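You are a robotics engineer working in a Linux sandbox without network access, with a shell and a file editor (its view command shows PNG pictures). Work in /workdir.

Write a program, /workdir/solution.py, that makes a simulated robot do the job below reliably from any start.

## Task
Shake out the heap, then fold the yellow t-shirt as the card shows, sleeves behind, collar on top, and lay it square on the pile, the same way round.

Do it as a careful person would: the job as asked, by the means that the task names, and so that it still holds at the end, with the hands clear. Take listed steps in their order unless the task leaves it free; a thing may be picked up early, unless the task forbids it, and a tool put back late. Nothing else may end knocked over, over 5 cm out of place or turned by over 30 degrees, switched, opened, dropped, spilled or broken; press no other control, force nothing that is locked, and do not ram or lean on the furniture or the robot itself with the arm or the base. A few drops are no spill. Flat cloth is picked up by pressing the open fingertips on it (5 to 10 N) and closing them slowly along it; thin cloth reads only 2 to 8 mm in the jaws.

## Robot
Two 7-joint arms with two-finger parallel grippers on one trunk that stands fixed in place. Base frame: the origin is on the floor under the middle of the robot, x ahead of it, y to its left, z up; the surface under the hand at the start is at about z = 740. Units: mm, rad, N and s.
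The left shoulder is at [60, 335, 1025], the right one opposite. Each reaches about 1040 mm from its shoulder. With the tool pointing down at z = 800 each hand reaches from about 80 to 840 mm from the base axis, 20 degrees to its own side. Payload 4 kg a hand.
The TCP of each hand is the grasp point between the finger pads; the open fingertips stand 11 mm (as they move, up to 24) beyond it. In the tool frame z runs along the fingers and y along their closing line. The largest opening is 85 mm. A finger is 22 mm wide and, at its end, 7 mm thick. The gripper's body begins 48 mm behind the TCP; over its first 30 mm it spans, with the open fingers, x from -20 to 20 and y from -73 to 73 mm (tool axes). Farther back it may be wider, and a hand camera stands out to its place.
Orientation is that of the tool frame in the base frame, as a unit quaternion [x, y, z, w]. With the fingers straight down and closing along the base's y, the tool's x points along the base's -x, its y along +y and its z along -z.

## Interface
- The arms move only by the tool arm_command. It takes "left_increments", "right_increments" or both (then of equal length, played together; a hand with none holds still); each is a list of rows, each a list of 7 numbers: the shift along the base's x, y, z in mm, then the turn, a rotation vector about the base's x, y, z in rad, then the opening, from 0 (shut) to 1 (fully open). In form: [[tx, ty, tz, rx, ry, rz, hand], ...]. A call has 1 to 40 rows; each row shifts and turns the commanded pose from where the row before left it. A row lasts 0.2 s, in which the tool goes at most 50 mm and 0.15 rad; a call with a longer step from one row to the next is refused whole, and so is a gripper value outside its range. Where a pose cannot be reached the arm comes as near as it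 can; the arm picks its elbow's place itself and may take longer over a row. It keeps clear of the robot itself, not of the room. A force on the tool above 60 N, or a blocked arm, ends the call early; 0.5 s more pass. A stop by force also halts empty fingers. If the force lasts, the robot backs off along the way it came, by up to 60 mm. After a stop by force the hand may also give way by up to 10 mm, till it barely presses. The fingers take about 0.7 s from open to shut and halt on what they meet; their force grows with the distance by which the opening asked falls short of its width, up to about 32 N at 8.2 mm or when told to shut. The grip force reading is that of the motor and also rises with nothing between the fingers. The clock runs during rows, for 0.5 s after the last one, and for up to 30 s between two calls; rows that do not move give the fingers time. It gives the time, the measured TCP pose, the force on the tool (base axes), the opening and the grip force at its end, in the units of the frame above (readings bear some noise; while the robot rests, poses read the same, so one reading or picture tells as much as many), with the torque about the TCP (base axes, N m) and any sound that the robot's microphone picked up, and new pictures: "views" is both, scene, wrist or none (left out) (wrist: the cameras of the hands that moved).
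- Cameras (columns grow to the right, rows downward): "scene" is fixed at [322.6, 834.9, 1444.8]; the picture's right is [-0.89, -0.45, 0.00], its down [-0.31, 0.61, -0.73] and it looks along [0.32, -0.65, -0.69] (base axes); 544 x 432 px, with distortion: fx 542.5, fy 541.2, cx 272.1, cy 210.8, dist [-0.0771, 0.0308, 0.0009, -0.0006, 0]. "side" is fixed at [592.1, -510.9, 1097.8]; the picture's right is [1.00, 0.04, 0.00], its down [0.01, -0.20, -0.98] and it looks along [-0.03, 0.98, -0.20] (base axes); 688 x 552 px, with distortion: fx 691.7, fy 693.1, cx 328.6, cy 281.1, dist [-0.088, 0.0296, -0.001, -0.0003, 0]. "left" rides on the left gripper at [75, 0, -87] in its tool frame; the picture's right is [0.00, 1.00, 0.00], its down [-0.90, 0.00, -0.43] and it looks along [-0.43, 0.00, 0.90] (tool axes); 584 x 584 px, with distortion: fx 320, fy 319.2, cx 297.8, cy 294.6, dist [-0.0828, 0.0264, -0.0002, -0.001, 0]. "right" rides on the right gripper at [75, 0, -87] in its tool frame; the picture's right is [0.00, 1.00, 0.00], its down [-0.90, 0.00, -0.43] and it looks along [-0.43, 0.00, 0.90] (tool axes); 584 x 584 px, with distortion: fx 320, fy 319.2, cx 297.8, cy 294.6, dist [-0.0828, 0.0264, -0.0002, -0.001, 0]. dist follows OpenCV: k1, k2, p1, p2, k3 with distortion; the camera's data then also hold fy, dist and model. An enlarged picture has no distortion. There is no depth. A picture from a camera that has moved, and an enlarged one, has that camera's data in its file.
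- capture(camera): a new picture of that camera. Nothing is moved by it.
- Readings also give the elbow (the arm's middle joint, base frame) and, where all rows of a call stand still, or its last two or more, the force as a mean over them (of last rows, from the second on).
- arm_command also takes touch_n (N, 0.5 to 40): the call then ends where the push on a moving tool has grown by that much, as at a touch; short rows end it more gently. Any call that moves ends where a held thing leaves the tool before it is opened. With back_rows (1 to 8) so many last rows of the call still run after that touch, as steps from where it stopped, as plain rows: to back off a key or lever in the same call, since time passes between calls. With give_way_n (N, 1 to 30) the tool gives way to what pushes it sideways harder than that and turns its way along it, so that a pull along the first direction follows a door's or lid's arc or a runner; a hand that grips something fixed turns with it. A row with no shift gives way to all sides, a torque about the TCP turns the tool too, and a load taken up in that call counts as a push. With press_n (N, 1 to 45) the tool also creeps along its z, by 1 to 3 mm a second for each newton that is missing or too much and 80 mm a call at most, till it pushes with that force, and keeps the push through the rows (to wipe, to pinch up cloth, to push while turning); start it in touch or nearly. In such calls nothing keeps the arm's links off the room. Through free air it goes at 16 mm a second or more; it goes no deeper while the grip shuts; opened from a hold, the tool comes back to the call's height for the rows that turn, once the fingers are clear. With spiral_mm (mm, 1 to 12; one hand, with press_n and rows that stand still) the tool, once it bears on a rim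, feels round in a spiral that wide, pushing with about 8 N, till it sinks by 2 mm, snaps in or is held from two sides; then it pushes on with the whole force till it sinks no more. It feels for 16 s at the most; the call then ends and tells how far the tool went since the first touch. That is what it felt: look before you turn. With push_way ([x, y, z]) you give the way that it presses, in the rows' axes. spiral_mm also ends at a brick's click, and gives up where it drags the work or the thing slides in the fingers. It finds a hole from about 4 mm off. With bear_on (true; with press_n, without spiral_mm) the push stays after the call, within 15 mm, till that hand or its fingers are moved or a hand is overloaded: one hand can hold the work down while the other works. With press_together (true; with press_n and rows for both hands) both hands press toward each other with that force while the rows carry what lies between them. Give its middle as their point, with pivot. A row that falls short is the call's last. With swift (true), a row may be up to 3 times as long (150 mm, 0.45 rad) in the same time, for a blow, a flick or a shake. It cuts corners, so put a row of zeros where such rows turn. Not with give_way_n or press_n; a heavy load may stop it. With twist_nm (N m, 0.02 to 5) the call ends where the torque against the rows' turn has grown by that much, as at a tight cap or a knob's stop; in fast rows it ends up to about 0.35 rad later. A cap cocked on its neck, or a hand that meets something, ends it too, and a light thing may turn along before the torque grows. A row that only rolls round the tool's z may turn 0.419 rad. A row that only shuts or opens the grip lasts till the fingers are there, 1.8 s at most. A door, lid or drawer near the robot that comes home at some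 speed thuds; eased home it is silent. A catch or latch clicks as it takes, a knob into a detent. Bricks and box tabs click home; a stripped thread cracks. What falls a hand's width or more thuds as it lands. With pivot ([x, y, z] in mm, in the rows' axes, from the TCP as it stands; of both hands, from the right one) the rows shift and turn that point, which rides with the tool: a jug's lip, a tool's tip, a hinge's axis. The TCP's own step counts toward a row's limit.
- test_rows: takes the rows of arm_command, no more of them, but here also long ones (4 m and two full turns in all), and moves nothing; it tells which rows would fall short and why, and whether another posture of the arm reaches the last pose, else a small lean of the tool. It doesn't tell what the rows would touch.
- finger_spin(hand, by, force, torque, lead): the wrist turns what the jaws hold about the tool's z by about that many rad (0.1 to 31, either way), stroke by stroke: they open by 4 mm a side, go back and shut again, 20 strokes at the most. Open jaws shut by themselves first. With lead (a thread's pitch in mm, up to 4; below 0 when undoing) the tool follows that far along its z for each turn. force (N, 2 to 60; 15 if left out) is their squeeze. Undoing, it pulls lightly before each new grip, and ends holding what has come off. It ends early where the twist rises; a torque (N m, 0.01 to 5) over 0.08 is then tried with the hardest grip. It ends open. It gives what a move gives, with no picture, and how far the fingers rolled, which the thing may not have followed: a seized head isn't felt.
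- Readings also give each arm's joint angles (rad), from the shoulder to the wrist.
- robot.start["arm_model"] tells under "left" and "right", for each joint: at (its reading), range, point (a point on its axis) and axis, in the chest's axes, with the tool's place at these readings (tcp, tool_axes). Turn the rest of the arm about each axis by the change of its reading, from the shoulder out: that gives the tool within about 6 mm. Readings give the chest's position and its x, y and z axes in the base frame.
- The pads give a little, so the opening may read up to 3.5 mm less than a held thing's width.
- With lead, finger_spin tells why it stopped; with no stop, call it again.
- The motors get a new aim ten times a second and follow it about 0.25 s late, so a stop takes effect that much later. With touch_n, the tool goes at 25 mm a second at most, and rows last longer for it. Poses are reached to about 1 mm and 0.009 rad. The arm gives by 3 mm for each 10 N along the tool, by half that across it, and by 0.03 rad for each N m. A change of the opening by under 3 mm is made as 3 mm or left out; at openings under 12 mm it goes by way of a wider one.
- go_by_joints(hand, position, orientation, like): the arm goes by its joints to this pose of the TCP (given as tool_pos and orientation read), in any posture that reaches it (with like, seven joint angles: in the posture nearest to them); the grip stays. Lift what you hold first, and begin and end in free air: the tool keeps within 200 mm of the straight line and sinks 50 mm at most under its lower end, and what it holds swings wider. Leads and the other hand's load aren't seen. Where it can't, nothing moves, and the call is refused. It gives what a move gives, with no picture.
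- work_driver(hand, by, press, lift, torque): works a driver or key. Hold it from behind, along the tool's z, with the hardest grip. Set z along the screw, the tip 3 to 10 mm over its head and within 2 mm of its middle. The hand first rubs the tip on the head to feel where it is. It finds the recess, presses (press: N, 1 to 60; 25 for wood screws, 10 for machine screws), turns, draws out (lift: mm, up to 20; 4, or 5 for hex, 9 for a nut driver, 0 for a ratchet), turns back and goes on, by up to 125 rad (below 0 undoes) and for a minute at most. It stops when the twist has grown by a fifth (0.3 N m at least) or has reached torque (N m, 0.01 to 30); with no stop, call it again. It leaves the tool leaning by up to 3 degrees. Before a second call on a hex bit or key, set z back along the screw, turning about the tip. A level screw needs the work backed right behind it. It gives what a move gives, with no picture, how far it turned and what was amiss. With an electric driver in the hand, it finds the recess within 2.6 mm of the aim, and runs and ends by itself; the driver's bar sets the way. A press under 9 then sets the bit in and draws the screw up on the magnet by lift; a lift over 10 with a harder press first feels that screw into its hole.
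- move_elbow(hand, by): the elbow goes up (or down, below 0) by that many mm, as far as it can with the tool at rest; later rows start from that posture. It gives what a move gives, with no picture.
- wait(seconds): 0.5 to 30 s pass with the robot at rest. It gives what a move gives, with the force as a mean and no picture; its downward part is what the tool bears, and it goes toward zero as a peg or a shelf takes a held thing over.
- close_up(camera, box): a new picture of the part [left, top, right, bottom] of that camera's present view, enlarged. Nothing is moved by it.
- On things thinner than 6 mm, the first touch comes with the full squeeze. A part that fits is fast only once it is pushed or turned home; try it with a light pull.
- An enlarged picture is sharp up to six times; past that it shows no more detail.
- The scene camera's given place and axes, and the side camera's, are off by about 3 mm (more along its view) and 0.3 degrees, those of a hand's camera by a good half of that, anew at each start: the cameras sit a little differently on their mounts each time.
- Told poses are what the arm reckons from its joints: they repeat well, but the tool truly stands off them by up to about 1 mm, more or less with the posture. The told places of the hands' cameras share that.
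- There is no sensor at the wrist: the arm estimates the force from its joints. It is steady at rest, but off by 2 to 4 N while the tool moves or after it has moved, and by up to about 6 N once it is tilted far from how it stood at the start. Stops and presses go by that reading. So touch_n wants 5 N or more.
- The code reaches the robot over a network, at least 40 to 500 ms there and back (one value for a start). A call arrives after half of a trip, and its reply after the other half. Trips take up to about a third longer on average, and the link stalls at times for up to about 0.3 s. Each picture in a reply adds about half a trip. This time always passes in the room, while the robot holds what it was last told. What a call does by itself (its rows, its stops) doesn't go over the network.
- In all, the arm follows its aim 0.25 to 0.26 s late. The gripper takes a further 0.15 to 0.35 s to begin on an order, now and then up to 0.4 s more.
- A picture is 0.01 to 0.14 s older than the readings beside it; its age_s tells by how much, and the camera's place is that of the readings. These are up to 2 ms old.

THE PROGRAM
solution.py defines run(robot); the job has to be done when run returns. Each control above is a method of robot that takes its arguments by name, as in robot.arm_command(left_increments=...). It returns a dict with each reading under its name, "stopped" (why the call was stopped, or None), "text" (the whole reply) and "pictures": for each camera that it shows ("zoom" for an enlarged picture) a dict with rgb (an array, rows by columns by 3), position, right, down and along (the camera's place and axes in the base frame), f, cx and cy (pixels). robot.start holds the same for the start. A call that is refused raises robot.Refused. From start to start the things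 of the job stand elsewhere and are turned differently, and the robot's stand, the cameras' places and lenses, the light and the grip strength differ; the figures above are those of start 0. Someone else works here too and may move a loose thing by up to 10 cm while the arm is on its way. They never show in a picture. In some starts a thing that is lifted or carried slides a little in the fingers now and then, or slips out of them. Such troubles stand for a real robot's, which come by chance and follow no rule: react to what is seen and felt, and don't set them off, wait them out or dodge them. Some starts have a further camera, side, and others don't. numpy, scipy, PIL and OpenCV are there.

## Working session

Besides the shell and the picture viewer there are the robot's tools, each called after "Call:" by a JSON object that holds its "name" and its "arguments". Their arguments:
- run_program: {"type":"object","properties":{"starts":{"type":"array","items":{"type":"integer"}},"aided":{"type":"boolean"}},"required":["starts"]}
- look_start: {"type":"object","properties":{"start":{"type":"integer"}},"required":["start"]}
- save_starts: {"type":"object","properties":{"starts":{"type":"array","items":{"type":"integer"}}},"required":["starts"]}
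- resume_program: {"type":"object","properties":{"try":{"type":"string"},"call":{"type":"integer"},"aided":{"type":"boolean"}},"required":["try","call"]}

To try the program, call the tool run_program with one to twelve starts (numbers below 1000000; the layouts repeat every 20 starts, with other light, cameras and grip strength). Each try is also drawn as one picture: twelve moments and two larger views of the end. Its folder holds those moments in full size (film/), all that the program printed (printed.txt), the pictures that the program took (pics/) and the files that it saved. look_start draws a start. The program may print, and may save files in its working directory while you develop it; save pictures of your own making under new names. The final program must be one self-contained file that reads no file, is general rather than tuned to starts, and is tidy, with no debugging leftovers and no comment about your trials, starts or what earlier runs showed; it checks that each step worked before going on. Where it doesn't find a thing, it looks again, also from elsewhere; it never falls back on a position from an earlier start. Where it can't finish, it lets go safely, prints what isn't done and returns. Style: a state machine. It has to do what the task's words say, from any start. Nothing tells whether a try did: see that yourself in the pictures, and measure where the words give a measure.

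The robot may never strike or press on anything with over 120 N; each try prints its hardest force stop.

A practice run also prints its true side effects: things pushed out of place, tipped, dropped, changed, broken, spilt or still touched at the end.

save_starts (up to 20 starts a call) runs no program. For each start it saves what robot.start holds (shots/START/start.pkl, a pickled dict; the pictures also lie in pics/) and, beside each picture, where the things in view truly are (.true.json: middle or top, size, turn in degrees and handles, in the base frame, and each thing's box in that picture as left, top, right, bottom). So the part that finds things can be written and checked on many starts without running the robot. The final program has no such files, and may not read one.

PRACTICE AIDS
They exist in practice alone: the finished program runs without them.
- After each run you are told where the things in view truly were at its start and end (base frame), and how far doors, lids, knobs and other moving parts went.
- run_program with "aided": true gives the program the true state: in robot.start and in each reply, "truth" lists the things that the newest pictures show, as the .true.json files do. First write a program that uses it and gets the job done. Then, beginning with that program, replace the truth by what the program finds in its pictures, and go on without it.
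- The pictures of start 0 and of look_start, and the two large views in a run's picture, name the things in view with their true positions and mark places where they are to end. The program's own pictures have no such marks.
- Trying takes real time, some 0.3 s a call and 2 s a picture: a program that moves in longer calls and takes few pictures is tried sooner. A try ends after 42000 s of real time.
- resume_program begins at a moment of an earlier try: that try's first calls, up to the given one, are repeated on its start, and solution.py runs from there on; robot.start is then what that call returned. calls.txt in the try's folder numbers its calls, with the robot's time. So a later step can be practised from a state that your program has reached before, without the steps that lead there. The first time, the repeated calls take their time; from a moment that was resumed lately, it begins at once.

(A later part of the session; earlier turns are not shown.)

```bash
cd /workdir && cat src/d_job.py
```

```text
# --------------------------------------------------------------------- job

class State(enum.Enum):
    SURVEY = "find the pile, the card and the table's edge"
    ASSESS = "find the shirt"
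    SHAKE = "shake out the heap"
    SPREAD = "lay the shirt flat, face down"
    FOLD_SIDES = "fold the sides and sleeves in"
    FOLD_HEM = "fold the hem up to the collar"
    TURN_OVER = "turn the shirt over onto the pile"
    INSPECT = "square the shirt on the pile"
    DONE = "done"


class GiveUp(Exception):
    """The job can't be finished."""


def both(frame, along, z, spacing, yaws, leans=((0.0, 0.0), (0.0, 0.0))):
    """Poses of the two hands side by side across the frame, the left one on its left."""
    return {hand: within_reach(hand, pose(frame.at(along, side * spacing / 2), z, yaw, lean))
            for hand, side, yaw, lean in zip(HANDS, (1, -1), yaws, leans)}


def at_height(points, z):
    return np.column_stack([points, np.full(len(points), z)])


class Job:
    MAX_VISITS = {State.SHAKE: 4, State.SPREAD: 6, State.FOLD_SIDES: 3}
    RIGHT_REST = pose((410, -120), 1060, 30, unit(30) * 10)
    NECKLINE_SEEN = 0.4
    TIP_GRIP = (50.0, 20.0)         # opening, and how far in from the edge the pinch is set
    HEM_GRIP = (32.0, 10.0)
    SLEEVE_GRIP = (32.0, 10.0)
    STRIP_GRIP = (36.0, 13.0)
    PACKET_GRIP = (46.0, 14.0)
    CARD_MARGIN = 22.0
    KEEP_ASKEW = 1.0
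    SPREAD_FAST = True
    SPREAD_RELEASE = (9.0, 26.0)    # height, and sweep
    SLEEVE_TOWARD = 0.0
    SIDE_ARC, SIDE_SKEW, SIDE_OVER, SIDE_LEAN = 0.75, 16.0, 0.0, 35.0
    SIDE_RELEASE = (18.0, 28.0)
    SIDE_GIVE = 4.0
    HEM_SHORT = 18.0
    HEM_RELEASE = (22.0, 34.0)
    PILE_DIP = 20.0
    PILE_LEAN = 30.0

    def __init__(self, robot):
        self.robot = robot
        self.arms = Arms(robot)
        self.visits = dict.fromkeys(State, 0)
        self.pile = self.pile_top = self.card = self.edge = None
        self.cloth = self.hem = self.top = self.packet = None
        self.face_up = False
        self.laid_top = None
        self.half_widths = None

    def run(self):
        steps = {State.SURVEY: self.survey, State.ASSESS: self.assess, State.SHAKE: self.shake,
                 State.SPREAD: self.spread, State.FOLD_SIDES: self.fold_sides,
                 State.FOLD_HEM: self.fold_hem, State.TURN_OVER: self.turn_over,
                 State.INSPECT: self.inspect}
        state = State.SURVEY
        try:
            while state is not State.DONE:
                self.visits[state] += 1
                if self.visits[state] > self.MAX_VISITS.get(state, 14):
                    raise GiveUp("it was tried too often")
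                try:
                    state = steps[state]()
                except (Trouble, self.robot.Refused) as trouble:
                    print(f"Trouble in '{state.value}': {trouble}.")
                    self.put_down()
                    state = State.SURVEY if self.pile is None else State.ASSESS
        except GiveUp as reason:
            self.put_down()
            print(f"Not done: {state.value}, and what follows it: {reason}.")

    # ---- looking

    def look(self, centre=(550.0, 390.0), height=1200.0, level=TABLE + 2):
        """The shirt, seen by the left hand's camera from above that point."""
        views = [(np.array(centre), height), (np.array([560.0, 600.0]), 1200.0),
                 (np.array([520.0, 150.0]), 1200.0)]
        cloth = None
        for point, z in views:
            over = within_reach("left", pose(point - [58, 0], z, 0, (8, 0)))
            self.arms.move(Way({"left": over, "right": self.RIGHT_REST}, opening=FULL_OPENING))
            cloth = Plan(self.arms.picture("left"), level).shirt()
            if cloth is not None:
                low, high = cloth.outline.min(0) - 40, cloth.outline.max(0) + 40
                corners = list(itertools.product(*zip(low, high)))
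                cloth = Plan(self.arms.picture("left", at_height(corners, level)), level).shirt()
            if cloth is not None:
                self.cloth = cloth
                return cloth
        raise GiveUp("the shirt isn't to be seen on the table")

    def view_pile(self, point):
        """An enlarged picture of the pile's place from above that point."""
        over = within_reach("right", pose(point - [58, 0], 1130, 0, (8, 0)))
        self.arms.move(Way({"right": over}, opening=FULL_OPENING))
        corners = [self.pile.at(along, across) for along in (-170, 170) for across in (-170, 170)]
        return self.arms.picture("right", at_height(corners, self.pile_top))

    def find_pile(self):
        """Place, direction and height of the top shirt, from two views a step apart."""
        self.pile_top = self.pile_top or TABLE + 50
        for point in ((400, -80), (560, -200), (620, 20)):
            over = within_reach("right", pose(point, 1120, 0, (10, 0)))
            self.arms.move(Way({"right": over}, opening=FULL_OPENING))
            top = Plan(self.arms.picture("right"), self.pile_top).pile_top()
            if top is None:
                continue
            self.pile = top.box(0)
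            pictures = [self.view_pile(self.pile.origin + [0, step]) for step in (-130, 0)]
            tops = [Plan(picture, self.pile_top).pile_top() for picture in pictures]
            if None in tops:
                continue
            eyes = [np.asarray(picture["position"]) for picture in pictures]
            rays = [(top.middle - eye[:2]) / (eye[2] - self.pile_top) for top, eye in zip(tops, eyes)]
            self.pile_top += (tops[0].middle[1] - tops[1].middle[1]) / (rays[0][1] - rays[1][1])
            top = Plan(pictures[1], self.pile_top).pile_top()
            boxes = [top.box(about) for about in (0, 90, 180, 270)]
            self.pile = max((box for box in boxes if box.length > box.width), key=top.neckline)
            return
        self.pile = None
        raise GiveUp("the pile isn't to be seen")

    def level_at(self, point):
        return self.pile_top if self.pile.distance(point) < 30 else TABLE

    def free_depth(self, low, high):
        """The x up to which the table is free between these values of y."""
        near = self.card[(self.card[:, 1] > low) & (self.card[:, 1] < high)]
        return near[:, 0].min(initial=850.0)

    def flat_place(self):
        """Where the hem is to lie: clear of card and pile, within reach, and the collar on the table."""
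        board = Box(self.pile.origin, self.pile.angle, 255, 255)
        best = (math.inf, None)
        for angle, y in itertools.product(range(-20, 21, 2), range(320, 501, 10)):
            line = Frame(np.array([self.edge + 35.0, y]), angle)
            line.origin[1] -= 220 * line.ahead[1]
            along, across = line.local(self.card)
            room = along[abs(across) < SHIRT_WIDTH / 2 + 15].min(initial=math.inf) - self.CARD_MARGIN
            hem = Frame(line.at(min(room, SHIRT_LENGTH)), angle)
            tips = np.array([hem.at(SLEEVE_TIP[0] - SHIRT_LENGTH, side * SLEEVE_TIP[1]) for side in (-1, 1)])
            right_side = [tips[0], hem.at(-280, -210), *(hem.at(-s, -SHIRT_WIDTH / 2) for s in (0, 80, 160))]
            reach = norm(hem.at(-15, -60) - SHOULDERS["right"][:2])
            cost = (max(self.edge + 15 - hem.at(-SHIRT_LENGTH)[0], 0)
                    + 1.5 * max(self.edge + 35 - tips[:, 0].min(), 0)
                    + 10 * max(28 - board.distance(right_side).min(), 0)
                    + 0.5 * max(reach - 920, 0) + 10 * max(reach - 980, 0)
                    + 0.8 * abs(angle) + 0.02 * y)
            if cost < best[0]:
                best = (cost, hem)
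        return best[1]

    def find_top(self, hem):
        """The middle of the flat shirt's top edge, pointing down to the hem."""
        stations = np.arange(-230.0, -39.0, 10.0)
        slope, offset = np.polyfit(stations, self.cloth.sides(hem, stations).mean(1), 1)
        axis = Frame(hem.at(0, offset), hem.angle + math.degrees(math.atan(slope)))
        along, across = axis.local(self.cloth.outline)
        points = [self.cloth.outline[np.argmin(np.where(abs(across - side * 55) < 35, along, 0))]
                  for side in (-1, 1)]
        neck = np.mean(points, 0)
        if neck[0] < self.edge + 2:
            length = SHIRT_LENGTH if self.laid_top is None else -axis.local(self.laid_top)[0]
            return Frame(axis.at(-max(length, -axis.local(neck)[0])), axis.angle)
        return Frame(neck, heading(axis.at(-60) - neck))

    def lies_flat(self, hem):
        """Whether the shirt lies fully open, its hem away from the robot."""
        if abs(wrap(hem.angle)) > 30:
            return False
        top = self.find_top(hem)
        length = top.local(hem.origin)[0]
        body = self.cloth.sides(top, np.arange(210.0, length - 30, 10.0))
        across = top.local(self.cloth.outline)[1]
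        return (length > SHIRT_LENGTH - 50 and np.ptp(body, axis=1).min() > SHIRT_WIDTH - 30
                and min(across.max(), -across.min()) > SHIRT_WIDTH / 2 + 35)

    # ---- moving cloth

    def put_down(self):
        """Lay whatever is still held on the free part of the table, and lift the hands."""
        arms = self.arms
        for _ in range(3):
            try:
                held = [hand for hand in HANDS if arms.holds(hand)]
                idle = [hand for hand in HANDS if hand not in held]
                if idle:
                    arms.move(Way(arms.offset(idle), opening=40),
                              Way({h: arms.offset([h], up=max(900 - arms.pose[h][2], 0))[h] for h in idle}))
                if held:
                    self.lay_loose(held)
                return
            except (Trouble, self.robot.Refused) as trouble:
                print(f"Trouble in putting the shirt down: {trouble}.")

    def lay_loose(self, held):
        arms = self.arms
        middle = np.mean([arms.pose[hand][:3] for hand in held], 0)
        if middle[2] > TABLE + 80 or self.pile.distance(middle[:2]) < 30:
            if len(held) == 1:
                aside = self.RIGHT_REST if held == ["left"] else pose((420, 700), 1100, 0)
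                arms.move(Way({"right" if held == ["left"] else "left": aside}))
            arms.move(*(Way(arms.offset(held, place - middle[:2], z - middle[2]))
                        for place, z in ((middle[:2], 1150), (np.array([520, 230]), 1150),
                                         (np.array([520, 470]), TABLE + 40))))
        arms.let_go(held, 50)

    def shake_between(self, poses):
        """Flick what hangs from both hands to and fro."""
        back = {hand: shifted(target, (-70, 0)) for hand, target in poses.items()}
        self.arms.move(*(Way(p, step=140) for p in (poses, back, back, poses, poses, back, back, poses, poses)),
                       swift=True)
        self.arms.check_hold(HANDS)

    def arc(self, goals, height, count):
        """Ways along an arch of that height from where the hands are."""
        ways = []
        for part in np.linspace(0, 1, count + 1)[1:]:
            share = 0.3 * (1 - math.cos(math.pi * part)) + 0.4 * part
            lift = height * math.sin(math.pi * part)
            start = self.arms.pose
            ways.append(Way({hand: within_reach(hand, shifted(start[hand] + (goal - start[hand]) * share, up=lift))
                             for hand, goal in goals.items()}))
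        return ways

    def sideways_line(self, y):
        """A line along the table's free strip, with the left hand to go on its far side."""
        middle = min((self.edge + self.free_depth(170, 520)) / 2 - 12, 535)
        return Frame(np.array([middle, y]), -90)

    # ---- states

    def survey(self):
        self.arms.move(Way({"left": pose((492, 400), 1200, 0, (8, 0)), "right": self.RIGHT_REST},
                           opening=FULL_OPENING))
        plan = Plan(self.arms.picture("left"), TABLE)
        self.edge = plan.table_edge()
        self.card = plan.card()
        if self.card is None:
            self.card = np.empty((0, 2))
        self.find_pile()
        if abs(wrap(self.pile.angle)) > 60:
            raise GiveUp("the pile points a way that the hands can't lay a shirt")
        return State.ASSESS

    def assess(self):
        cloth = self.look()
        hem = self.hem = cloth.hem()
        if hem is None:
            return State.SHAKE
        short = -hem.local(cloth.outline)[0].min() < SHIRT_LENGTH - 80 and self.laid_top is None
        if short:
            # A top that has flopped over and shows the front lies on the shirt's back.
            self.face_up = cloth.neckline(hem) < self.NECKLINE_SEEN
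        else:
            self.face_up = cloth.neckline(Frame(hem.origin, hem.angle + 180)) > self.NECKLINE_SEEN
        if self.face_up or short or not self.lies_flat(hem):
            return State.SPREAD
        self.top = self.find_top(hem)
        return State.FOLD_SIDES

    def shake(self):
        arms = self.arms
        self.laid_top = None
        pairs = self.cloth.corner_pairs()
        if not pairs:
            raise GiveUp("the heap shows no corners to take it by")
        corners = sorted(pairs[(self.visits[State.SHAKE] - 1) // 2 % len(pairs)], key=lambda p: -p[1])
        line = heading(corners[0] - corners[1])
        yaw = line if line < 150 else line - 180
        opening, inset = self.TIP_GRIP
        points = [corners[0] - unit(line) * inset, corners[1] + unit(line) * inset]
        targets = {hand: pinch_pose(hand, point, self.level_at(point), yaw)
                   for hand, point in zip(HANDS, points)}
        if not arms.pinch(targets, opening, clearance=135):
            raise Trouble("a corner of the heap wasn't caught")
        yaws = np.array([yaw + 90 - line, np.clip(targets["right"][3], -90, 100)])
        front = Frame(np.array([520.0, 380.0]), 0)
        spacing = min(norm(points[0] - points[1]) + 60, 400)
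        arms.move(Way(arms.offset(HANDS, up=50), step=25), Way(both(front, 0, 1130, spacing, yaws)))
        slack = arms.tension()
        while spacing < 410 and arms.tension() - slack < 2.0:
            spacing = min(spacing + 35, 410)
            arms.move(Way(both(front, 0, 1130, spacing, yaws)))
        if arms.tension() - slack >= 2.0:
            spacing -= 25
        self.shake_between(both(front, 0, 1130, spacing, yaws))
        line = self.sideways_line(500)
        leans = (unit(0) * 20, unit(75) * 36)
        turned = yaws - [85, 0]
        arms.move(Way(both(Frame(line.at(200), -45), 0, 1110, spacing, yaws - [45, 0], ((0, 0), leans[1]))),
                  Way(both(line, 305, 1060, spacing, turned, leans)),
                  Way(both(line, 175, 900, spacing - 20, turned, leans)),
                  Way(both(line, 0, TABLE + 40, min(spacing - 20, 310), turned, leans)))
        arms.let_go(HANDS, 60)
        return State.ASSESS

    def spread(self):
        arms, hem = self.arms, self.hem
        self.laid_top = None
        place = self.flat_place()
        opening, inset = self.HEM_GRIP
        points = self.cloth.grip_points(hem, -25, inset, 22)
        # Which hand takes which corner decides the face that comes to lie on top.
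        swap = self.face_up
        line = hem.angle + (-90 if swap else 90)
        direct = abs(wrap(line - 90)) < 110
        if not direct:
            swap, line = not swap, line + 180
        line = 90 + wrap(line - 90)
        points = points[::-1] if swap else points
        yaw = line if line < 135 else line - 180
        askew = np.array([0, 40 if line > 135 else 0])
        targets = {hand: pinch_pose(hand, point, TABLE, yaw + turn)
                   for hand, point, turn in zip(HANDS, points, askew)}
        if not arms.pinch(targets, opening):
            raise Trouble("a corner of the hem wasn't caught")
        spacing = norm(points[0] - points[1]) - 3
        yaws = yaw + 90 - line + askew * self.KEEP_ASKEW
        start_yaws = np.array([targets[hand][3] for hand in HANDS])
        front = Frame(np.array([480.0, 370.0]), 0)
        halfway = Frame((np.mean(points, 0) + [520, 370]) / 2, 0.4 * (line - 90))
        arms.move(Way(arms.offset(HANDS, up=40), step=20),
                  Way(both(halfway, 0, 930, spacing, 0.4 * start_yaws + 0.6 * yaws, ((0, 0), unit(60) * 20))),
                  Way(both(front, 0, 1220, spacing, yaws)))
        self.shake_between(both(front, 0, 1220, spacing, yaws))
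        if not direct:
            line = self.sideways_line(230)
            arms.move(*(Way(both(line, along, z, spacing, yaws - 90))
                        for along, z in ((-200, 1210), (-260, 1120), (-230, 950), (0, TABLE + 25))))
            arms.let_go(HANDS, opening)
            return State.ASSESS
        held = inset + opening / 2
        height, sweep = self.SPREAD_RELEASE
        behind = Frame(place.at((self.edge - 55 - place.origin[0]) / place.ahead[0]), 0)
        yaws_there, leans = yaws + place.angle, (place.ahead * 20, (0, 0))
        end = Way(both(place, -held, TABLE + height + 8, spacing, yaws_there, leans), step=25)
        if self.SPREAD_FAST:
            arms.move(Way(both(behind, 0, 1200, spacing, yaws)), Way(both(behind, 0, 1050, spacing, yaws)),
                      Way(both(place, -held - 60, 800, spacing, yaws_there, leans), step=110), end, swift=True)
        else:
            arms.move(Way(both(behind, 0, 1200, spacing, yaws)), Way(both(behind, 0, 920, spacing, yaws)),
                      Way(both(Frame(behind.origin, place.angle), 120, 810, spacing, yaws_there)),
                      Way(both(place, -held - 40, 778, spacing, yaws_there, leans)), end)
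        arms.check_hold(HANDS)
        arms.let_go(HANDS, opening, place.ahead * (sweep if swap else 0))
        self.laid_top = place.at(-SHIRT_LENGTH + (8 if swap else 0))
        return State.ASSESS

    def fold_side(self, side, half_width):
        """Carry that side's sleeve across; the side follows it down to the hem."""
        arms, top = self.arms, self.top
        out = top.left * side
        opening, inset = self.SLEEVE_GRIP
        for _ in range(3):
            outline = self.cloth.rounded(10)
            outline = outline[(top.local(outline)[0] < 200) & (outline[:, 0] > self.edge + 25)]
            tip = outline[np.argmax(outline @ unit(heading(out) - side * self.SLEEVE_TOWARD))]
            point = tip - out * inset
            if arms.pinch({"left": pinch_pose("left", point, TABLE, top.angle)}, opening):
                break
            arms.let_go(["left"], opening)
            self.look()
        arms.check_hold(["left"])
        radius = side * top.local(point)[1] - half_width - self.SIDE_GIVE
        height, sweep = self.SIDE_RELEASE
        goal = pose(point - out * 2 * radius - top.ahead * self.SIDE_SKEW, TABLE + height, top.angle,
                    out * self.SIDE_LEAN)
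        ways = self.arc({"left": shifted(goal, -out * self.SIDE_OVER, 8 if self.SIDE_OVER else 0)},
                        radius * self.SIDE_ARC, 10)
        arms.move(*ways, Way({"left": goal}, step=15))
        arms.check_hold(["left"])
        arms.let_go(["left"], opening, -out * sweep)

    def fold_sides(self):
        stations = np.arange(220.0, 381.0, 20.0)
        left_edge = self.cloth.sides(self.top, stations)[:, 1]
        self.fold_side(-1, FOLDED_WIDTH / 2 + 2)
        moved = self.look().sides(self.top, stations)[:, 1] - left_edge
        slope, shift = np.polyfit(stations, moved, 1)
        turn = float(np.clip(math.degrees(math.atan(slope)), -4, 4))
        self.top = Frame(self.top.at(0, np.clip(shift, -25, 25)), self.top.angle + turn)
        right = -np.median(self.cloth.sides(self.top, np.arange(60.0, 221.0, 20.0))[:, 0])
        if abs(right - FOLDED_WIDTH / 2) > 35:
            raise Trouble("the right side didn't fold in")
        self.fold_side(1, np.clip(FOLDED_WIDTH + 4 - right, 82, 102))
        widths = np.ptp(self.look().sides(self.top, np.arange(60.0, 381.0, 20.0)), axis=1)
        if abs(widths - FOLDED_WIDTH).max() > 60:
            raise Trouble("the left side didn't fold in")
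        return State.FOLD_HEM

    def fold_hem(self):
        arms, cloth = self.arms, self.cloth
        stations = np.arange(60.0, 221.0, 20.0)
        slope, shift = np.polyfit(stations, cloth.sides(self.top, stations).mean(1), 1)
        top = self.top = Frame(self.top.at(0, shift), self.top.angle + math.degrees(math.atan(slope)))
        opening, inset = self.STRIP_GRIP
        length = cloth.ends(top, 0, 60)[1]
        points = cloth.grip_points(top, length - 25, inset, 28)
        targets = {"left": pinch_pose("left", points[0], TABLE + 3, top.angle + 90, -14),
                   "right": pinch_pose("right", points[1], TABLE + 3, top.angle + 90, 14)}
        if not arms.pinch(targets, opening):
            raise Trouble("the hem wasn't caught")
        height, sweep = self.HEM_RELEASE
        goals = both(top, self.HEM_SHORT + inset + opening, TABLE + height, norm(points[0] - points[1]) - 2,
                     [top.angle + 90] * 2, (top.left * -16, top.left * 18))
        arms.move(*self.arc(goals, 130, 12))
        arms.check_hold(HANDS)
        arms.let_go(HANDS, opening, top.ahead * -sweep)
        self.packet = self.look(top.at(FOLDED_LENGTH / 2), 1130, TABLE + 14).box(top.angle)
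        return State.TURN_OVER

    def turn_over(self):
        arms, cloth, packet = self.arms, self.cloth, self.packet
        self.find_pile()
        opening, inset = self.PACKET_GRIP
        points = cloth.grip_points(packet, packet.length / 2 - 30, inset, 28)
        targets = {"left": pinch_pose("left", points[0], TABLE + 8, packet.angle + 90, -14),
                   "right": pinch_pose("right", points[1], TABLE + 8, packet.angle + 90, 18)}
        arms.move(Way({"right": self.RIGHT_REST}))
        if not arms.pinch(targets, opening):
            raise Trouble("the folded shirt wasn't caught")
        grip = Frame(np.mean(points, 0), heading(points[0] - points[1]) - 90)
        spacing = norm(points[0] - points[1])
        held = inset + opening / 2
        hanging = FOLDED_LENGTH - held + 5
        pile, high = self.pile, self.pile_top + hanging + 35

        def over(frame, along, z, lean=0.0):
            leans = [frame.left * side * -17 + frame.ahead * lean for side in (1, -1)]
            return both(frame, along, z, spacing, [frame.angle + 90] * 2, leans)

        far = pile.length / 2 + 22
        arms.move(Way(over(grip, -8, TABLE + 45), step=18), Way(over(grip, -50, TABLE + 140)),
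                  Way(over(grip, -70, high)), Way(over(pile, far, high), step=35))
        arms.check_hold(HANDS)
        self.hovering()
        low = self.pile_top + hanging - self.PILE_DIP
        first, last = far - 40 - self.PILE_DIP, held - pile.length / 2
        ways = [Way(over(pile, far, low), step=20), Way(over(pile, first, low - 6), step=20)]
        for part in np.linspace(0, 1, 8)[1:]:
            ways.append(Way(over(pile, first + (last - first) * part,
                                 low - 6 + (self.pile_top + 20 - low + 6) * part, self.PILE_LEAN * part)))
        arms.move(*ways)
        arms.check_hold(HANDS)
        arms.let_go(HANDS, opening, pile.ahead * -18, 12)
        return State.INSPECT

    def hovering(self):
        pass

    def inspect(self):
        self.arms.move(Way({"left": pose((450, 420), 1050, 45)}, opening=FULL_OPENING))
        cloth = Plan(self.view_pile(self.pile.origin), self.pile_top + 16).shirt()
        if cloth is None:
            return State.ASSESS
        box = cloth.box(self.pile.angle)
        along, across = self.pile.local(box.origin)
        print(f"The shirt lies on the pile, {box.width:.0f} by {box.length:.0f} mm, {along:.0f} mm along and "
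              f"{across:.0f} mm across from its middle, turned by {wrap(box.angle - self.pile.angle):.0f} degrees;"
              f" neckline {cloth.neckline(self.pile):.2f}.")
        return State.DONE


def run(robot):
    Job(robot).run()
```

```bash
cd /workdir && cat dev/exp_base.py dev/exp5.py dev/fake2.py dev/v.py dev/ov.py
```

```text
# ======== development layer (not part of the final program)
import time, pickle, sys, traceback
_T0=time.time(); _LOG=open('log.txt','w')
def say(*a): print(*a,file=_LOG,flush=True)
STARTS={0:454.9,1:352.3,2:295.1,3:332.7,4:303.8,5:436.0,6:484.3,7:458.9,8:453.7,9:348.3,10:394.9,11:500.0,12:388.0,13:420.6,14:479.6,15:442.7,16:511.4,17:375.8,18:482.7,19:363.0}
def which(robot): return min(STARTS,key=lambda k:abs(STARTS[k]-robot.start['left_tool_pos'][0]))
def _where():
    f=sys._getframe(2); names=[]
    while f:
        n=f.f_code.co_name
        if n not in('send','move','run','<genexpr>','<listcomp>','<module>','picture','run_exp') and 'self' in f.f_locals and type(f.f_locals['self']).__name__ in('Job','Arms','Exp') and n not in names: names.append(n)
        f=f.f_back
    return '.'.join(names[::-1])
class Spy:
    def __init__(s,r): s.r=r; s.start=r.start; s.Refused=r.Refused; s.n=0; s.calls=0; s.last=r.start; s.job=None
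    def __getattr__(s,n): return getattr(s.r,n)
    def arm_command(s,**kw):
        l=s.last=s.r.arm_command(**kw); s.calls+=1
        def tip(h):
            z=Rotation.from_quat(l[h+'_orientation']).apply(UP); return np.round(np.array(l[h+'_tool_pos'])+22*z).astype(int).tolist()
        say(f"[{_where()}] #{s.calls} t={l['time_s']:.0f} real={time.time()-_T0:.0f}",*[f"{h[0]}:{tip(h)} F{np.round(l[h+'_wrist_force']).astype(int).tolist()} w{l[h+'_grip_width']:.1f} g{l[h+'_grip_force']:.0f}" for h in HANDS if h+'_increments' in kw])
        if s.job is not None and 'press_n' not in kw:
            for h in HANDS:
                if h+'_increments' in kw and len(kw[h+'_increments'])<40:
                    P=s.job.arms.pose[h]; e=norm(np.array(tip(h))-P[:3]); a=(Rotation.from_quat(l[h+'_orientation'])*rotation_of(P).inv()).magnitude()
                    if e>11 or a>.06: say('     ! off',h,round(e),round(a,2),np.round(P).astype(int).tolist(),l[h+'_joint angles'])
        for ln in l['text'].split('\n'):
            if ln and not ln.startswith(('time_s','left_','right_','chest','left joints','right joints')): say('     >',ln[:300])
        return l
    def wait(s,seconds): s.calls+=1; say('     wait'); return s.r.wait(seconds=seconds)
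    def keep(s,r,key,name):
        s.n+=1; s.calls+=1; nm=f'{s.n:02d}_{name}'
        with open(nm+'.pkl','wb') as f: pickle.dump({**r['pictures'][key],'truth':r.get('truth')},f)
        for t in r.get('truth') or []:
            if 'yellow' in t['name'] and key=='zoom' and 'survey' not in name: say('     truth',nm,{k:(np.round(v).astype(int).tolist() if isinstance(v,list) else v) for k,v in t.items() if k in('top_z','own_corners','neck','lies_open','corners')})
        return r
    def capture(s,camera): return s.keep(s.r.capture(camera=camera),camera,_where().split('.')[0]+'_'+camera)
    def close_up(s,camera,box): return s.keep(s.r.close_up(camera=camera,box=box),'zoom',_where().split('.')[0]+'_'+camera+'zoom')
def rr(f): return None if f is None else (np.round(f.origin).astype(int).tolist(),round(float(f.angle),1))+((round(f.length),round(f.width)) if isinstance(f,Box) else ())
VAR={ # layout: overrides
 2:dict(SIDE_SKEW=0,SIDE_OVER=0),
 12:dict(SIDE_SKEW=16,SPREAD_FAST=False,TIP_GRIP=(38,14),PILE_DIP=0,PACKET_GRIP=(36,10)),
 8:dict(SIDE_SKEW=32,TIP_GRIP=(38,14),SIDE_LEAN=0,SIDE_RELEASE=(10,34),HEM_RELEASE=(16,36),PILE_LEAN=10),
 14:dict(SIDE_SKEW=0,SIDE_OVER=40,HEM_GRIP=(26,7),STRIP_GRIP=(28,8),PACKET_GRIP=(60,20)),
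 4:dict(SIDE_SKEW=16,SIDE_OVER=25,SPREAD_FAST=False,SIDE_ARC=.95),
 7:dict(SIDE_SKEW=8,SLEEVE_TOWARD=40,TIP_GRIP=(38,14),PILE_DIP=0,PILE_LEAN=45),
 16:dict(SIDE_SKEW=16,SLEEVE_TOWARD=40,SIDE_LEAN=15,SIDE_RELEASE=(12,32),HEM_RELEASE=(30,30),KEEP_ASKEW=0,PRESS=5),
 5:dict(SIDE_SKEW=24,SIDE_ARC=.95,SPREAD_FAST=False,SPREAD_RELEASE=(30,20),TIP_GRIP=(38,14),PACKET_GRIP=(36,10),PRESS=5),
 9:dict(SIDE_SKEW=16,SIDE_OVER=25,SIDE_LEAN=50,KEEP_ASKEW=0,SIDE_RELEASE=(24,30),HEM_GRIP=(26,7),SPREAD_RELEASE=(4,30),PILE_DIP=-10),
 6:dict(SIDE_SKEW=16,SIDE_ARC=.55,SLEEVE_GRIP=(26,7),SPREAD_FAST=False,HEM_GRIP=(26,7),STRIP_GRIP=(28,8),TIP_GRIP=(38,14),PRESS=5),
 1:dict(SIDE_SKEW=16,SPREAD_RELEASE=(20,26),PILE_LEAN=45),
 19:dict(SIDE_SKEW=16,SIDE_OVER=25,TIP_GRIP=(38,14),SPREAD_RELEASE=(4,30),PRESS=9),
}
class Exp(Job):
    MAX_VISITS={State.SHAKE:2,State.SPREAD:2,State.FOLD_SIDES:1}
    def survey(self):
        s=Job.survey(self); say('     pile',rr(self.pile),round(self.pile_top,1),'edge',self.edge,'place',rr(self.flat_place())); return s
    def assess(self):
        s=Job.assess(self); say('     assess',s.name,'hem',rr(self.hem),'face_up',self.face_up,'top',rr(self.top),'laid',self.laid_top)
        if s is State.SPREAD and self.visits[State.SPREAD]>=2 and abs(wrap(self.hem.angle))<30: self.top=self.find_top(self.hem); s=State.FOLD_SIDES
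        return s
    def fold_side(self,side,hw):
        say('     side',side,round(hw,1),'top',rr(self.top),self.cloth.sides(self.top,np.arange(40.,421,40)).round().astype(int).T.tolist()); Job.fold_side(self,side,hw)
    def stereo(self,centre):
        self.arms.move(Way({'left':self.arms.offset(['left'],(0,90))['left']}))
        lo,hi=self.cloth.outline.min(0)-40,self.cloth.outline.max(0)+40
        self.arms.picture('left',at_height(list(itertools.product(*zip(lo,hi))),755))
    def fold_hem(self):
        say('     strip top',rr(self.top),self.cloth.sides(self.top,np.arange(40.,421,40)).round().astype(int).T.tolist())
        s=Job.fold_hem(self); say('     packet',rr(self.packet)); self.stereo(self.packet.origin); return s
    def hovering(self):
        say('     pile',rr(self.pile),round(self.pile_top,1))
        for c in('left','scene','side'):
            try: self.robot.capture(camera=c)
            except self.robot.Refused: pass
    def inspect(self):
        Job.inspect(self); self.view_pile(self.pile.origin+[0,-90])
        for c in('scene','side'):
            try: self.robot.capture(camera=c)
            except self.robot.Refused: pass
        return State.DONE
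def run(robot):
    k=which(robot); v=VAR.get(k,{}); say(k,v); j=Exp(Spy(robot)); j.robot.job=j
    for a,b in v.items(): setattr(j.arms if a=='PRESS' else j,a,b)
    try: j.run()
    except Exception: say(traceback.format_exc()); print('CRASH',traceback.format_exc()[-60:])
# dry run with a scripted flat-fold shirt and synthetic pictures
import sys,os,pickle,json,copy,math,numpy as np,cv2
sys.path.insert(0,'/workdir/dev')
from fake import *
CARD={0:((769,564),(846,149)),1:((835,615),(705,215)),2:((862,600),(862,180)),3:((815,620),(750,205)),4:((742,530),(790,115)),5:((850,585),(785,175)),6:((797,565),(785,145)),7:((840,605),(730,220)),8:((860,600),(797,185)),9:((790,540),(800,120)),10:((805,595),(750,180)),11:((758,600),(800,190)),12:((813,545),(830,125)),13:((850,630),(722,225)),14:((795,650),(800,235)),15:((790,585),(775,170)),16:((825,520),(830,105)),17:((760,560),(820,145)),18:((745,540),(850,130)),19:((705,575),(800,160))}
HALF=[(0,55),(17,90),(30,150),(92,245),(160,205),(178,160),(440,160)]
SHIRT=np.array(HALF+[(u,-v) for u,v in HALF[::-1]]+[(12,0)],float)
U=lambda a:np.array([math.cos(math.radians(a)),math.sin(math.radians(a))])
def clip(P,o,n):
    out=[]
    for a,b in zip(P,np.roll(P,-1,0)):
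        da,db=(a-o)@n,(b-o)@n
        if da>=0: out.append(a)
        if da*db<0: out.append(a+(b-a)*da/(da-db))
    return np.array(out)
class Fake2(Fake):
    def __init__(s,k,verbose=False):
        Fake.__init__(s,k); s.k=k; s.st['stopped']=None; T=s.start['truth']
        b=[t for t in T if 'blue' in t['name']][0]; s.pile=(np.array(b['centre'][:2]),b['yaw']+90)
        y=[t for t in T if 'yellow' in t['name']][0]; c=np.array(y['own_corners'])[2:,:2]; e=(c[0]-c[1])/np.linalg.norm(c[0]-c[1]); n=np.array([-e[1],e[0]]); m=c.mean(0)
        s.polys=[np.array([c[0]+22*e+12*n,m+30*e+80*n,m-30*e+80*n,c[1]-22*e+12*n,c[1]-22*e-12*n,m-80*n,c[0]+22*e-12*n])]
        s.neck=None; s.z=742; s.held={}; s.phase=0; s.A=k in(0,2,3,4,7,8,12,14,15); s.face_up=not s.A; s.maxz=0
    def tip(s,h): return np.array(s.st[h+'_tool_pos'])+22*Rot.from_quat(s.st[h+'_orientation']).apply([0,0,1.])
    def place(s,hem,ang,cut=0):
        a,l=U(ang),U(ang+90); P=hem+np.outer(SHIRT[:,0]-440,a)+np.outer(SHIRT[:,1],l)
        s.polys=[clip(P,hem-a*(440-cut),a)] if cut else [P]
        return a,l
    def arm_command(s,**kw):
        before={h:s.tip(h) for h in SH}
        if 'press_n' in kw:
            for h in SH:
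                if h+'_increments' in kw: s.held[h]=s.tip(h)[:2]; s.w=85*kw[h+'_increments'][0][6]
        rel=[h for h in s.held if h+'_increments' in kw and 'press_n' not in kw and kw[h+'_increments'][0][6]>0]
        if rel:
            A=np.mean([s.held[h] for h in rel],0); B=np.mean([before[h][:2] for h in rel],0)
            if len(rel)==2: d=before['left'][:2]-before['right'][:2]; ang=math.degrees(math.atan2(d[1],d[0]))-90
            if s.phase==0:
                a,l=s.place(B+U(ang)*235,ang,150); s.neck=(B+U(ang)*(235-160),ang) if s.A else None
                if s.A: s.neck=(B+U(ang)*(235-130),ang)
            elif s.phase==1: s.place(B+U(ang)*26,ang); s.neck=None
            elif s.phase in(2,3,4):
                n=(B-A)/np.linalg.norm(B-A); o=(A+B)/2
                if s.phase==4: o=o+n*s.w/4+n*s.w/4
                new=[]
                for P in s.polys:
                    k_,f=clip(P,o,n),clip(P,o,-n)
                    if len(k_): new.append(k_)
                    if len(f): new.append(f-2*np.outer((f-o)@n,n))
                s.polys=new
            else:
                a,l=U(ang),U(ang+90); c=B-a*37+a*110; s.polys=[np.array([c+a*i*110+l*j*90 for i,j in((1,1),(1,-1),(-1,-1),(-1,1))])]; s.z=812; s.neck=(c+a*125,ang)
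            s.phase+=1; s.held={}
        st=Fake.arm_command(s,**kw); st['stopped']=None; return st
    def cam(s,h):
        q=Rot.from_quat(s.st[h+'_orientation']); p=np.array(s.st[h+'_tool_pos'])
        return dict(position=p+q.apply([75,0,-87]),right=q.apply([0,1,0.]),down=q.apply([-.9027,0,-.4303]),along=q.apply([-.4303,0,.9027]),f=320.,cx=292.,cy=292.)
    def render(s,c):
        im=np.zeros((584,584,3),np.uint8); im[:]=(90,90,95)
        def px(P,z):
            d=np.column_stack([P,np.broadcast_to(z,len(P))])-c['position']; w=np.maximum(d@c['along'],30)
            return np.int32(np.stack([c['f']*(d@c['right'])/w+c['cx'],c['f']*(d@c['down'])/w+c['cy']],-1)*16)
        fill=lambda P,z,col:cv2.fillPoly(im,[px(np.array(P,float),z)],col,cv2.LINE_AA,4)
        def arc(o,ang,z,col): cv2.polylines(im,[px(np.array([o+60*U(ang+t) for t in range(100,261,5)]),z)],False,col,1,cv2.LINE_AA,4)
        fill([(347,-500),(347,1000),(950,1000),(950,-500)],740,(150,105,65))
        a,b=np.array(CARD[s.k],float); fill([a,b,b+[20,0],a+[20,0]],np.array([740,740,860,860]),(225,225,220))
        o,ang=s.pile; R=lambda L,W:[o+U(ang)*i*L/2+U(ang+90)*j*W/2 for i,j in((1,1),(1,-1),(-1,-1),(-1,1))]
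        fill(R(240,240),754,(120,120,120)); fill(R(218,182),796,(60,90,170)); arc(o+U(ang)*120,ang,796,(35,55,110))
        for P in s.polys: fill(P,s.z,(220,190,50))
        if s.neck: arc(*s.neck,s.z,(160,135,35))
        return {**c,'rgb':np.clip(im+np.random.randn(584,584,3)*2,0,255).astype(np.uint8)}
    def capture(s,camera):
        if camera not in SH: raise Refused('no')
        return {'pictures':{camera:s.render(s.cam(camera))}}
    def close_up(s,camera,box):
        assert 0<=box[0]<box[2]<=584 and 0<=box[1]<box[3]<=584,box
        c=s.cam(camera); g=584/(box[2]-box[0]); c.update(f=c['f']*g,cx=(c['cx']-box[0])*g,cy=(c['cy']-box[1])*g)
        return {'pictures':{'zoom':s.render(c)}}
if __name__=='__main__':
    src=open('/workdir/solution.py').read()
    for k in map(int,sys.argv[1:]):
        d=f'/tmp/dry/{k}'; os.system(f'rm -rf {d}; mkdir -p {d}'); os.chdir(d); g={'__name__':'sol'}
        import types; m=types.ModuleType('sol'); sys.modules['sol']=m; exec(compile(src,'solution.py','exec'),m.__dict__)
        print('==',k); f=Fake2(k); m.run(f); print('   time',round(f.st['time_s']),'calls',f.n,'pile',f.pile)
        if os.path.exists('log.txt'):
            L=open('log.txt').read().split('\n')
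            for i,l in enumerate(L):
                if 'WARN' in l: print('  ',L[i-1][:L[i-1].find('t=')],l.strip())
# python3 dev/v.py RUN k1,k2 pattern out cols [box] [scale] [z] [max per start / index list]
import sys,glob,os; sys.path.insert(0,'/workdir/dev'); import ov
a=sys.argv; run,ks,pat,out,cols=a[1:6]; box=tuple(map(int,a[6].split(','))) if len(a)>6 else (300,860,80,700); s=float(a[7]) if len(a)>7 else .5; z=float(a[8]) if len(a)>8 else 742
idx=[int(i) for i in a[9].split(',')] if len(a)>9 else None
import numpy as np
ims=[]
for k in ks.split(','):
    fs=sorted(sum([glob.glob(f'/workdir/runs/{run}_start{k}/*{p}*.pkl') for p in pat.split(',')],[]))
    if idx is not None: fs=[fs[i] if -len(fs)<=i<len(fs) else None for i in idx]
    for f in fs: ims.append(ov.view(f,box,s,z) if f else np.zeros((10,10,3),np.uint8))
ov.grid(ims,int(cols),out)
import sys,pickle,numpy as np,cv2,os
def proj(p,X):
    d=X-np.array(p['position']); z=d@np.array(p['along']); u=d@np.array(p['right'])/z; v=d@np.array(p['down'])/z
    k=p.get('dist')
    if k is not None and any(k):
        r=u*u+v*v; s=1+k[0]*r+k[1]*r*r; u,v=u*s+2*k[2]*u*v+k[3]*(r+2*u*u),v*s+k[2]*(r+2*v*v)+2*k[3]*u*v
    return np.stack([p['f']*u+p['cx'],p.get('fy',p['f'])*v+p['cy']],-1)
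def ortho(p,x0,x1,y0,y1,s=1.0,z=742):
    xs=x1-np.arange(int((x1-x0)*s))/s; ys=y1-np.arange(int((y1-y0)*s))/s
    X=np.stack([*np.meshgrid(xs,ys,indexing='ij'),np.full((len(xs),len(ys)),z)],-1); m=proj(p,X).astype(np.float32)
    return cv2.remap(np.asarray(p['rgb']).astype(np.uint8),m[...,0],m[...,1],cv2.INTER_CUBIC)
def view(f,box=(300,820,80,640),s=.9,z=742,grid=50,gain=True,marks=True):
    p=pickle.load(open(f,'rb')); x0,x1,y0,y1=box; im=ortho(p,*box,s,z)[...,::-1].copy()
    if gain: im=np.clip(im*(215/np.percentile(im[...,1:],98)),0,255).astype(np.uint8)
    px=lambda x,y:(int(round((y1-y)*s)),int(round((x1-x)*s)))
    for x in range(-(-x0//grid)*grid,x1,grid):
        cv2.putText(im,str(x),(0,px(x,0)[1]+4),0,.33,(255,255,255),1)
        for y in range(-(-y0//grid)*grid,y1,grid): cv2.drawMarker(im,px(x,y),(255,255,255),cv2.MARKER_CROSS,4)
    for y in range(-(-y0//grid)*grid,y1,grid): cv2.putText(im,str(y),(px(0,y)[0]-10,im.shape[0]-3),0,.33,(255,255,255),1)
    t=[t for t in p.get('truth') or [] if 'yellow' in t['name']]
    lab=f.split('/')[-2].split('start')[1]+' '+os.path.basename(f)[:-4].replace('_zoom','')
    if t and marks:
        t=t[0]; lab+=f" top{t['top_z']:.0f}"
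        for c in t['own_corners']+[t['neck']]: cv2.circle(im,px(*c[:2]),2,(0,0,255),-1)
    cv2.putText(im,lab,(30,14),0,.5,(0,0,0),3);cv2.putText(im,lab,(30,14),0,.5,(255,255,255),1)
    return im
def grid(ims,cols,out):
    h=max(i.shape[0] for i in ims);w=max(i.shape[1] for i in ims); ims=[np.pad(i,((0,h-i.shape[0]),(0,w-i.shape[1]),(0,0))) for i in ims]
    while len(ims)%cols: ims.append(np.zeros_like(ims[0]))
    cv2.imwrite(out,np.vstack([np.hstack(ims[i:i+cols]) for i in range(0,len(ims),cols)]))
if __name__=='__main__':
    a=sys.argv; run,ks,names,out,cols=a[1:6]; box=tuple(map(int,a[6].split(','))) if len(a)>6 else (300,820,80,640); s=float(a[7]) if len(a)>7 else .9; z=float(a[8]) if len(a)>8 else 742
    fs=[f'/workdir/runs/{run}_start{k}/{n}.pkl' for k in ks.split(',') for n in names.split(',')]
    grid([view(f,box,s,z) for f in fs if os.path.exists(f)],int(cols),out)
```

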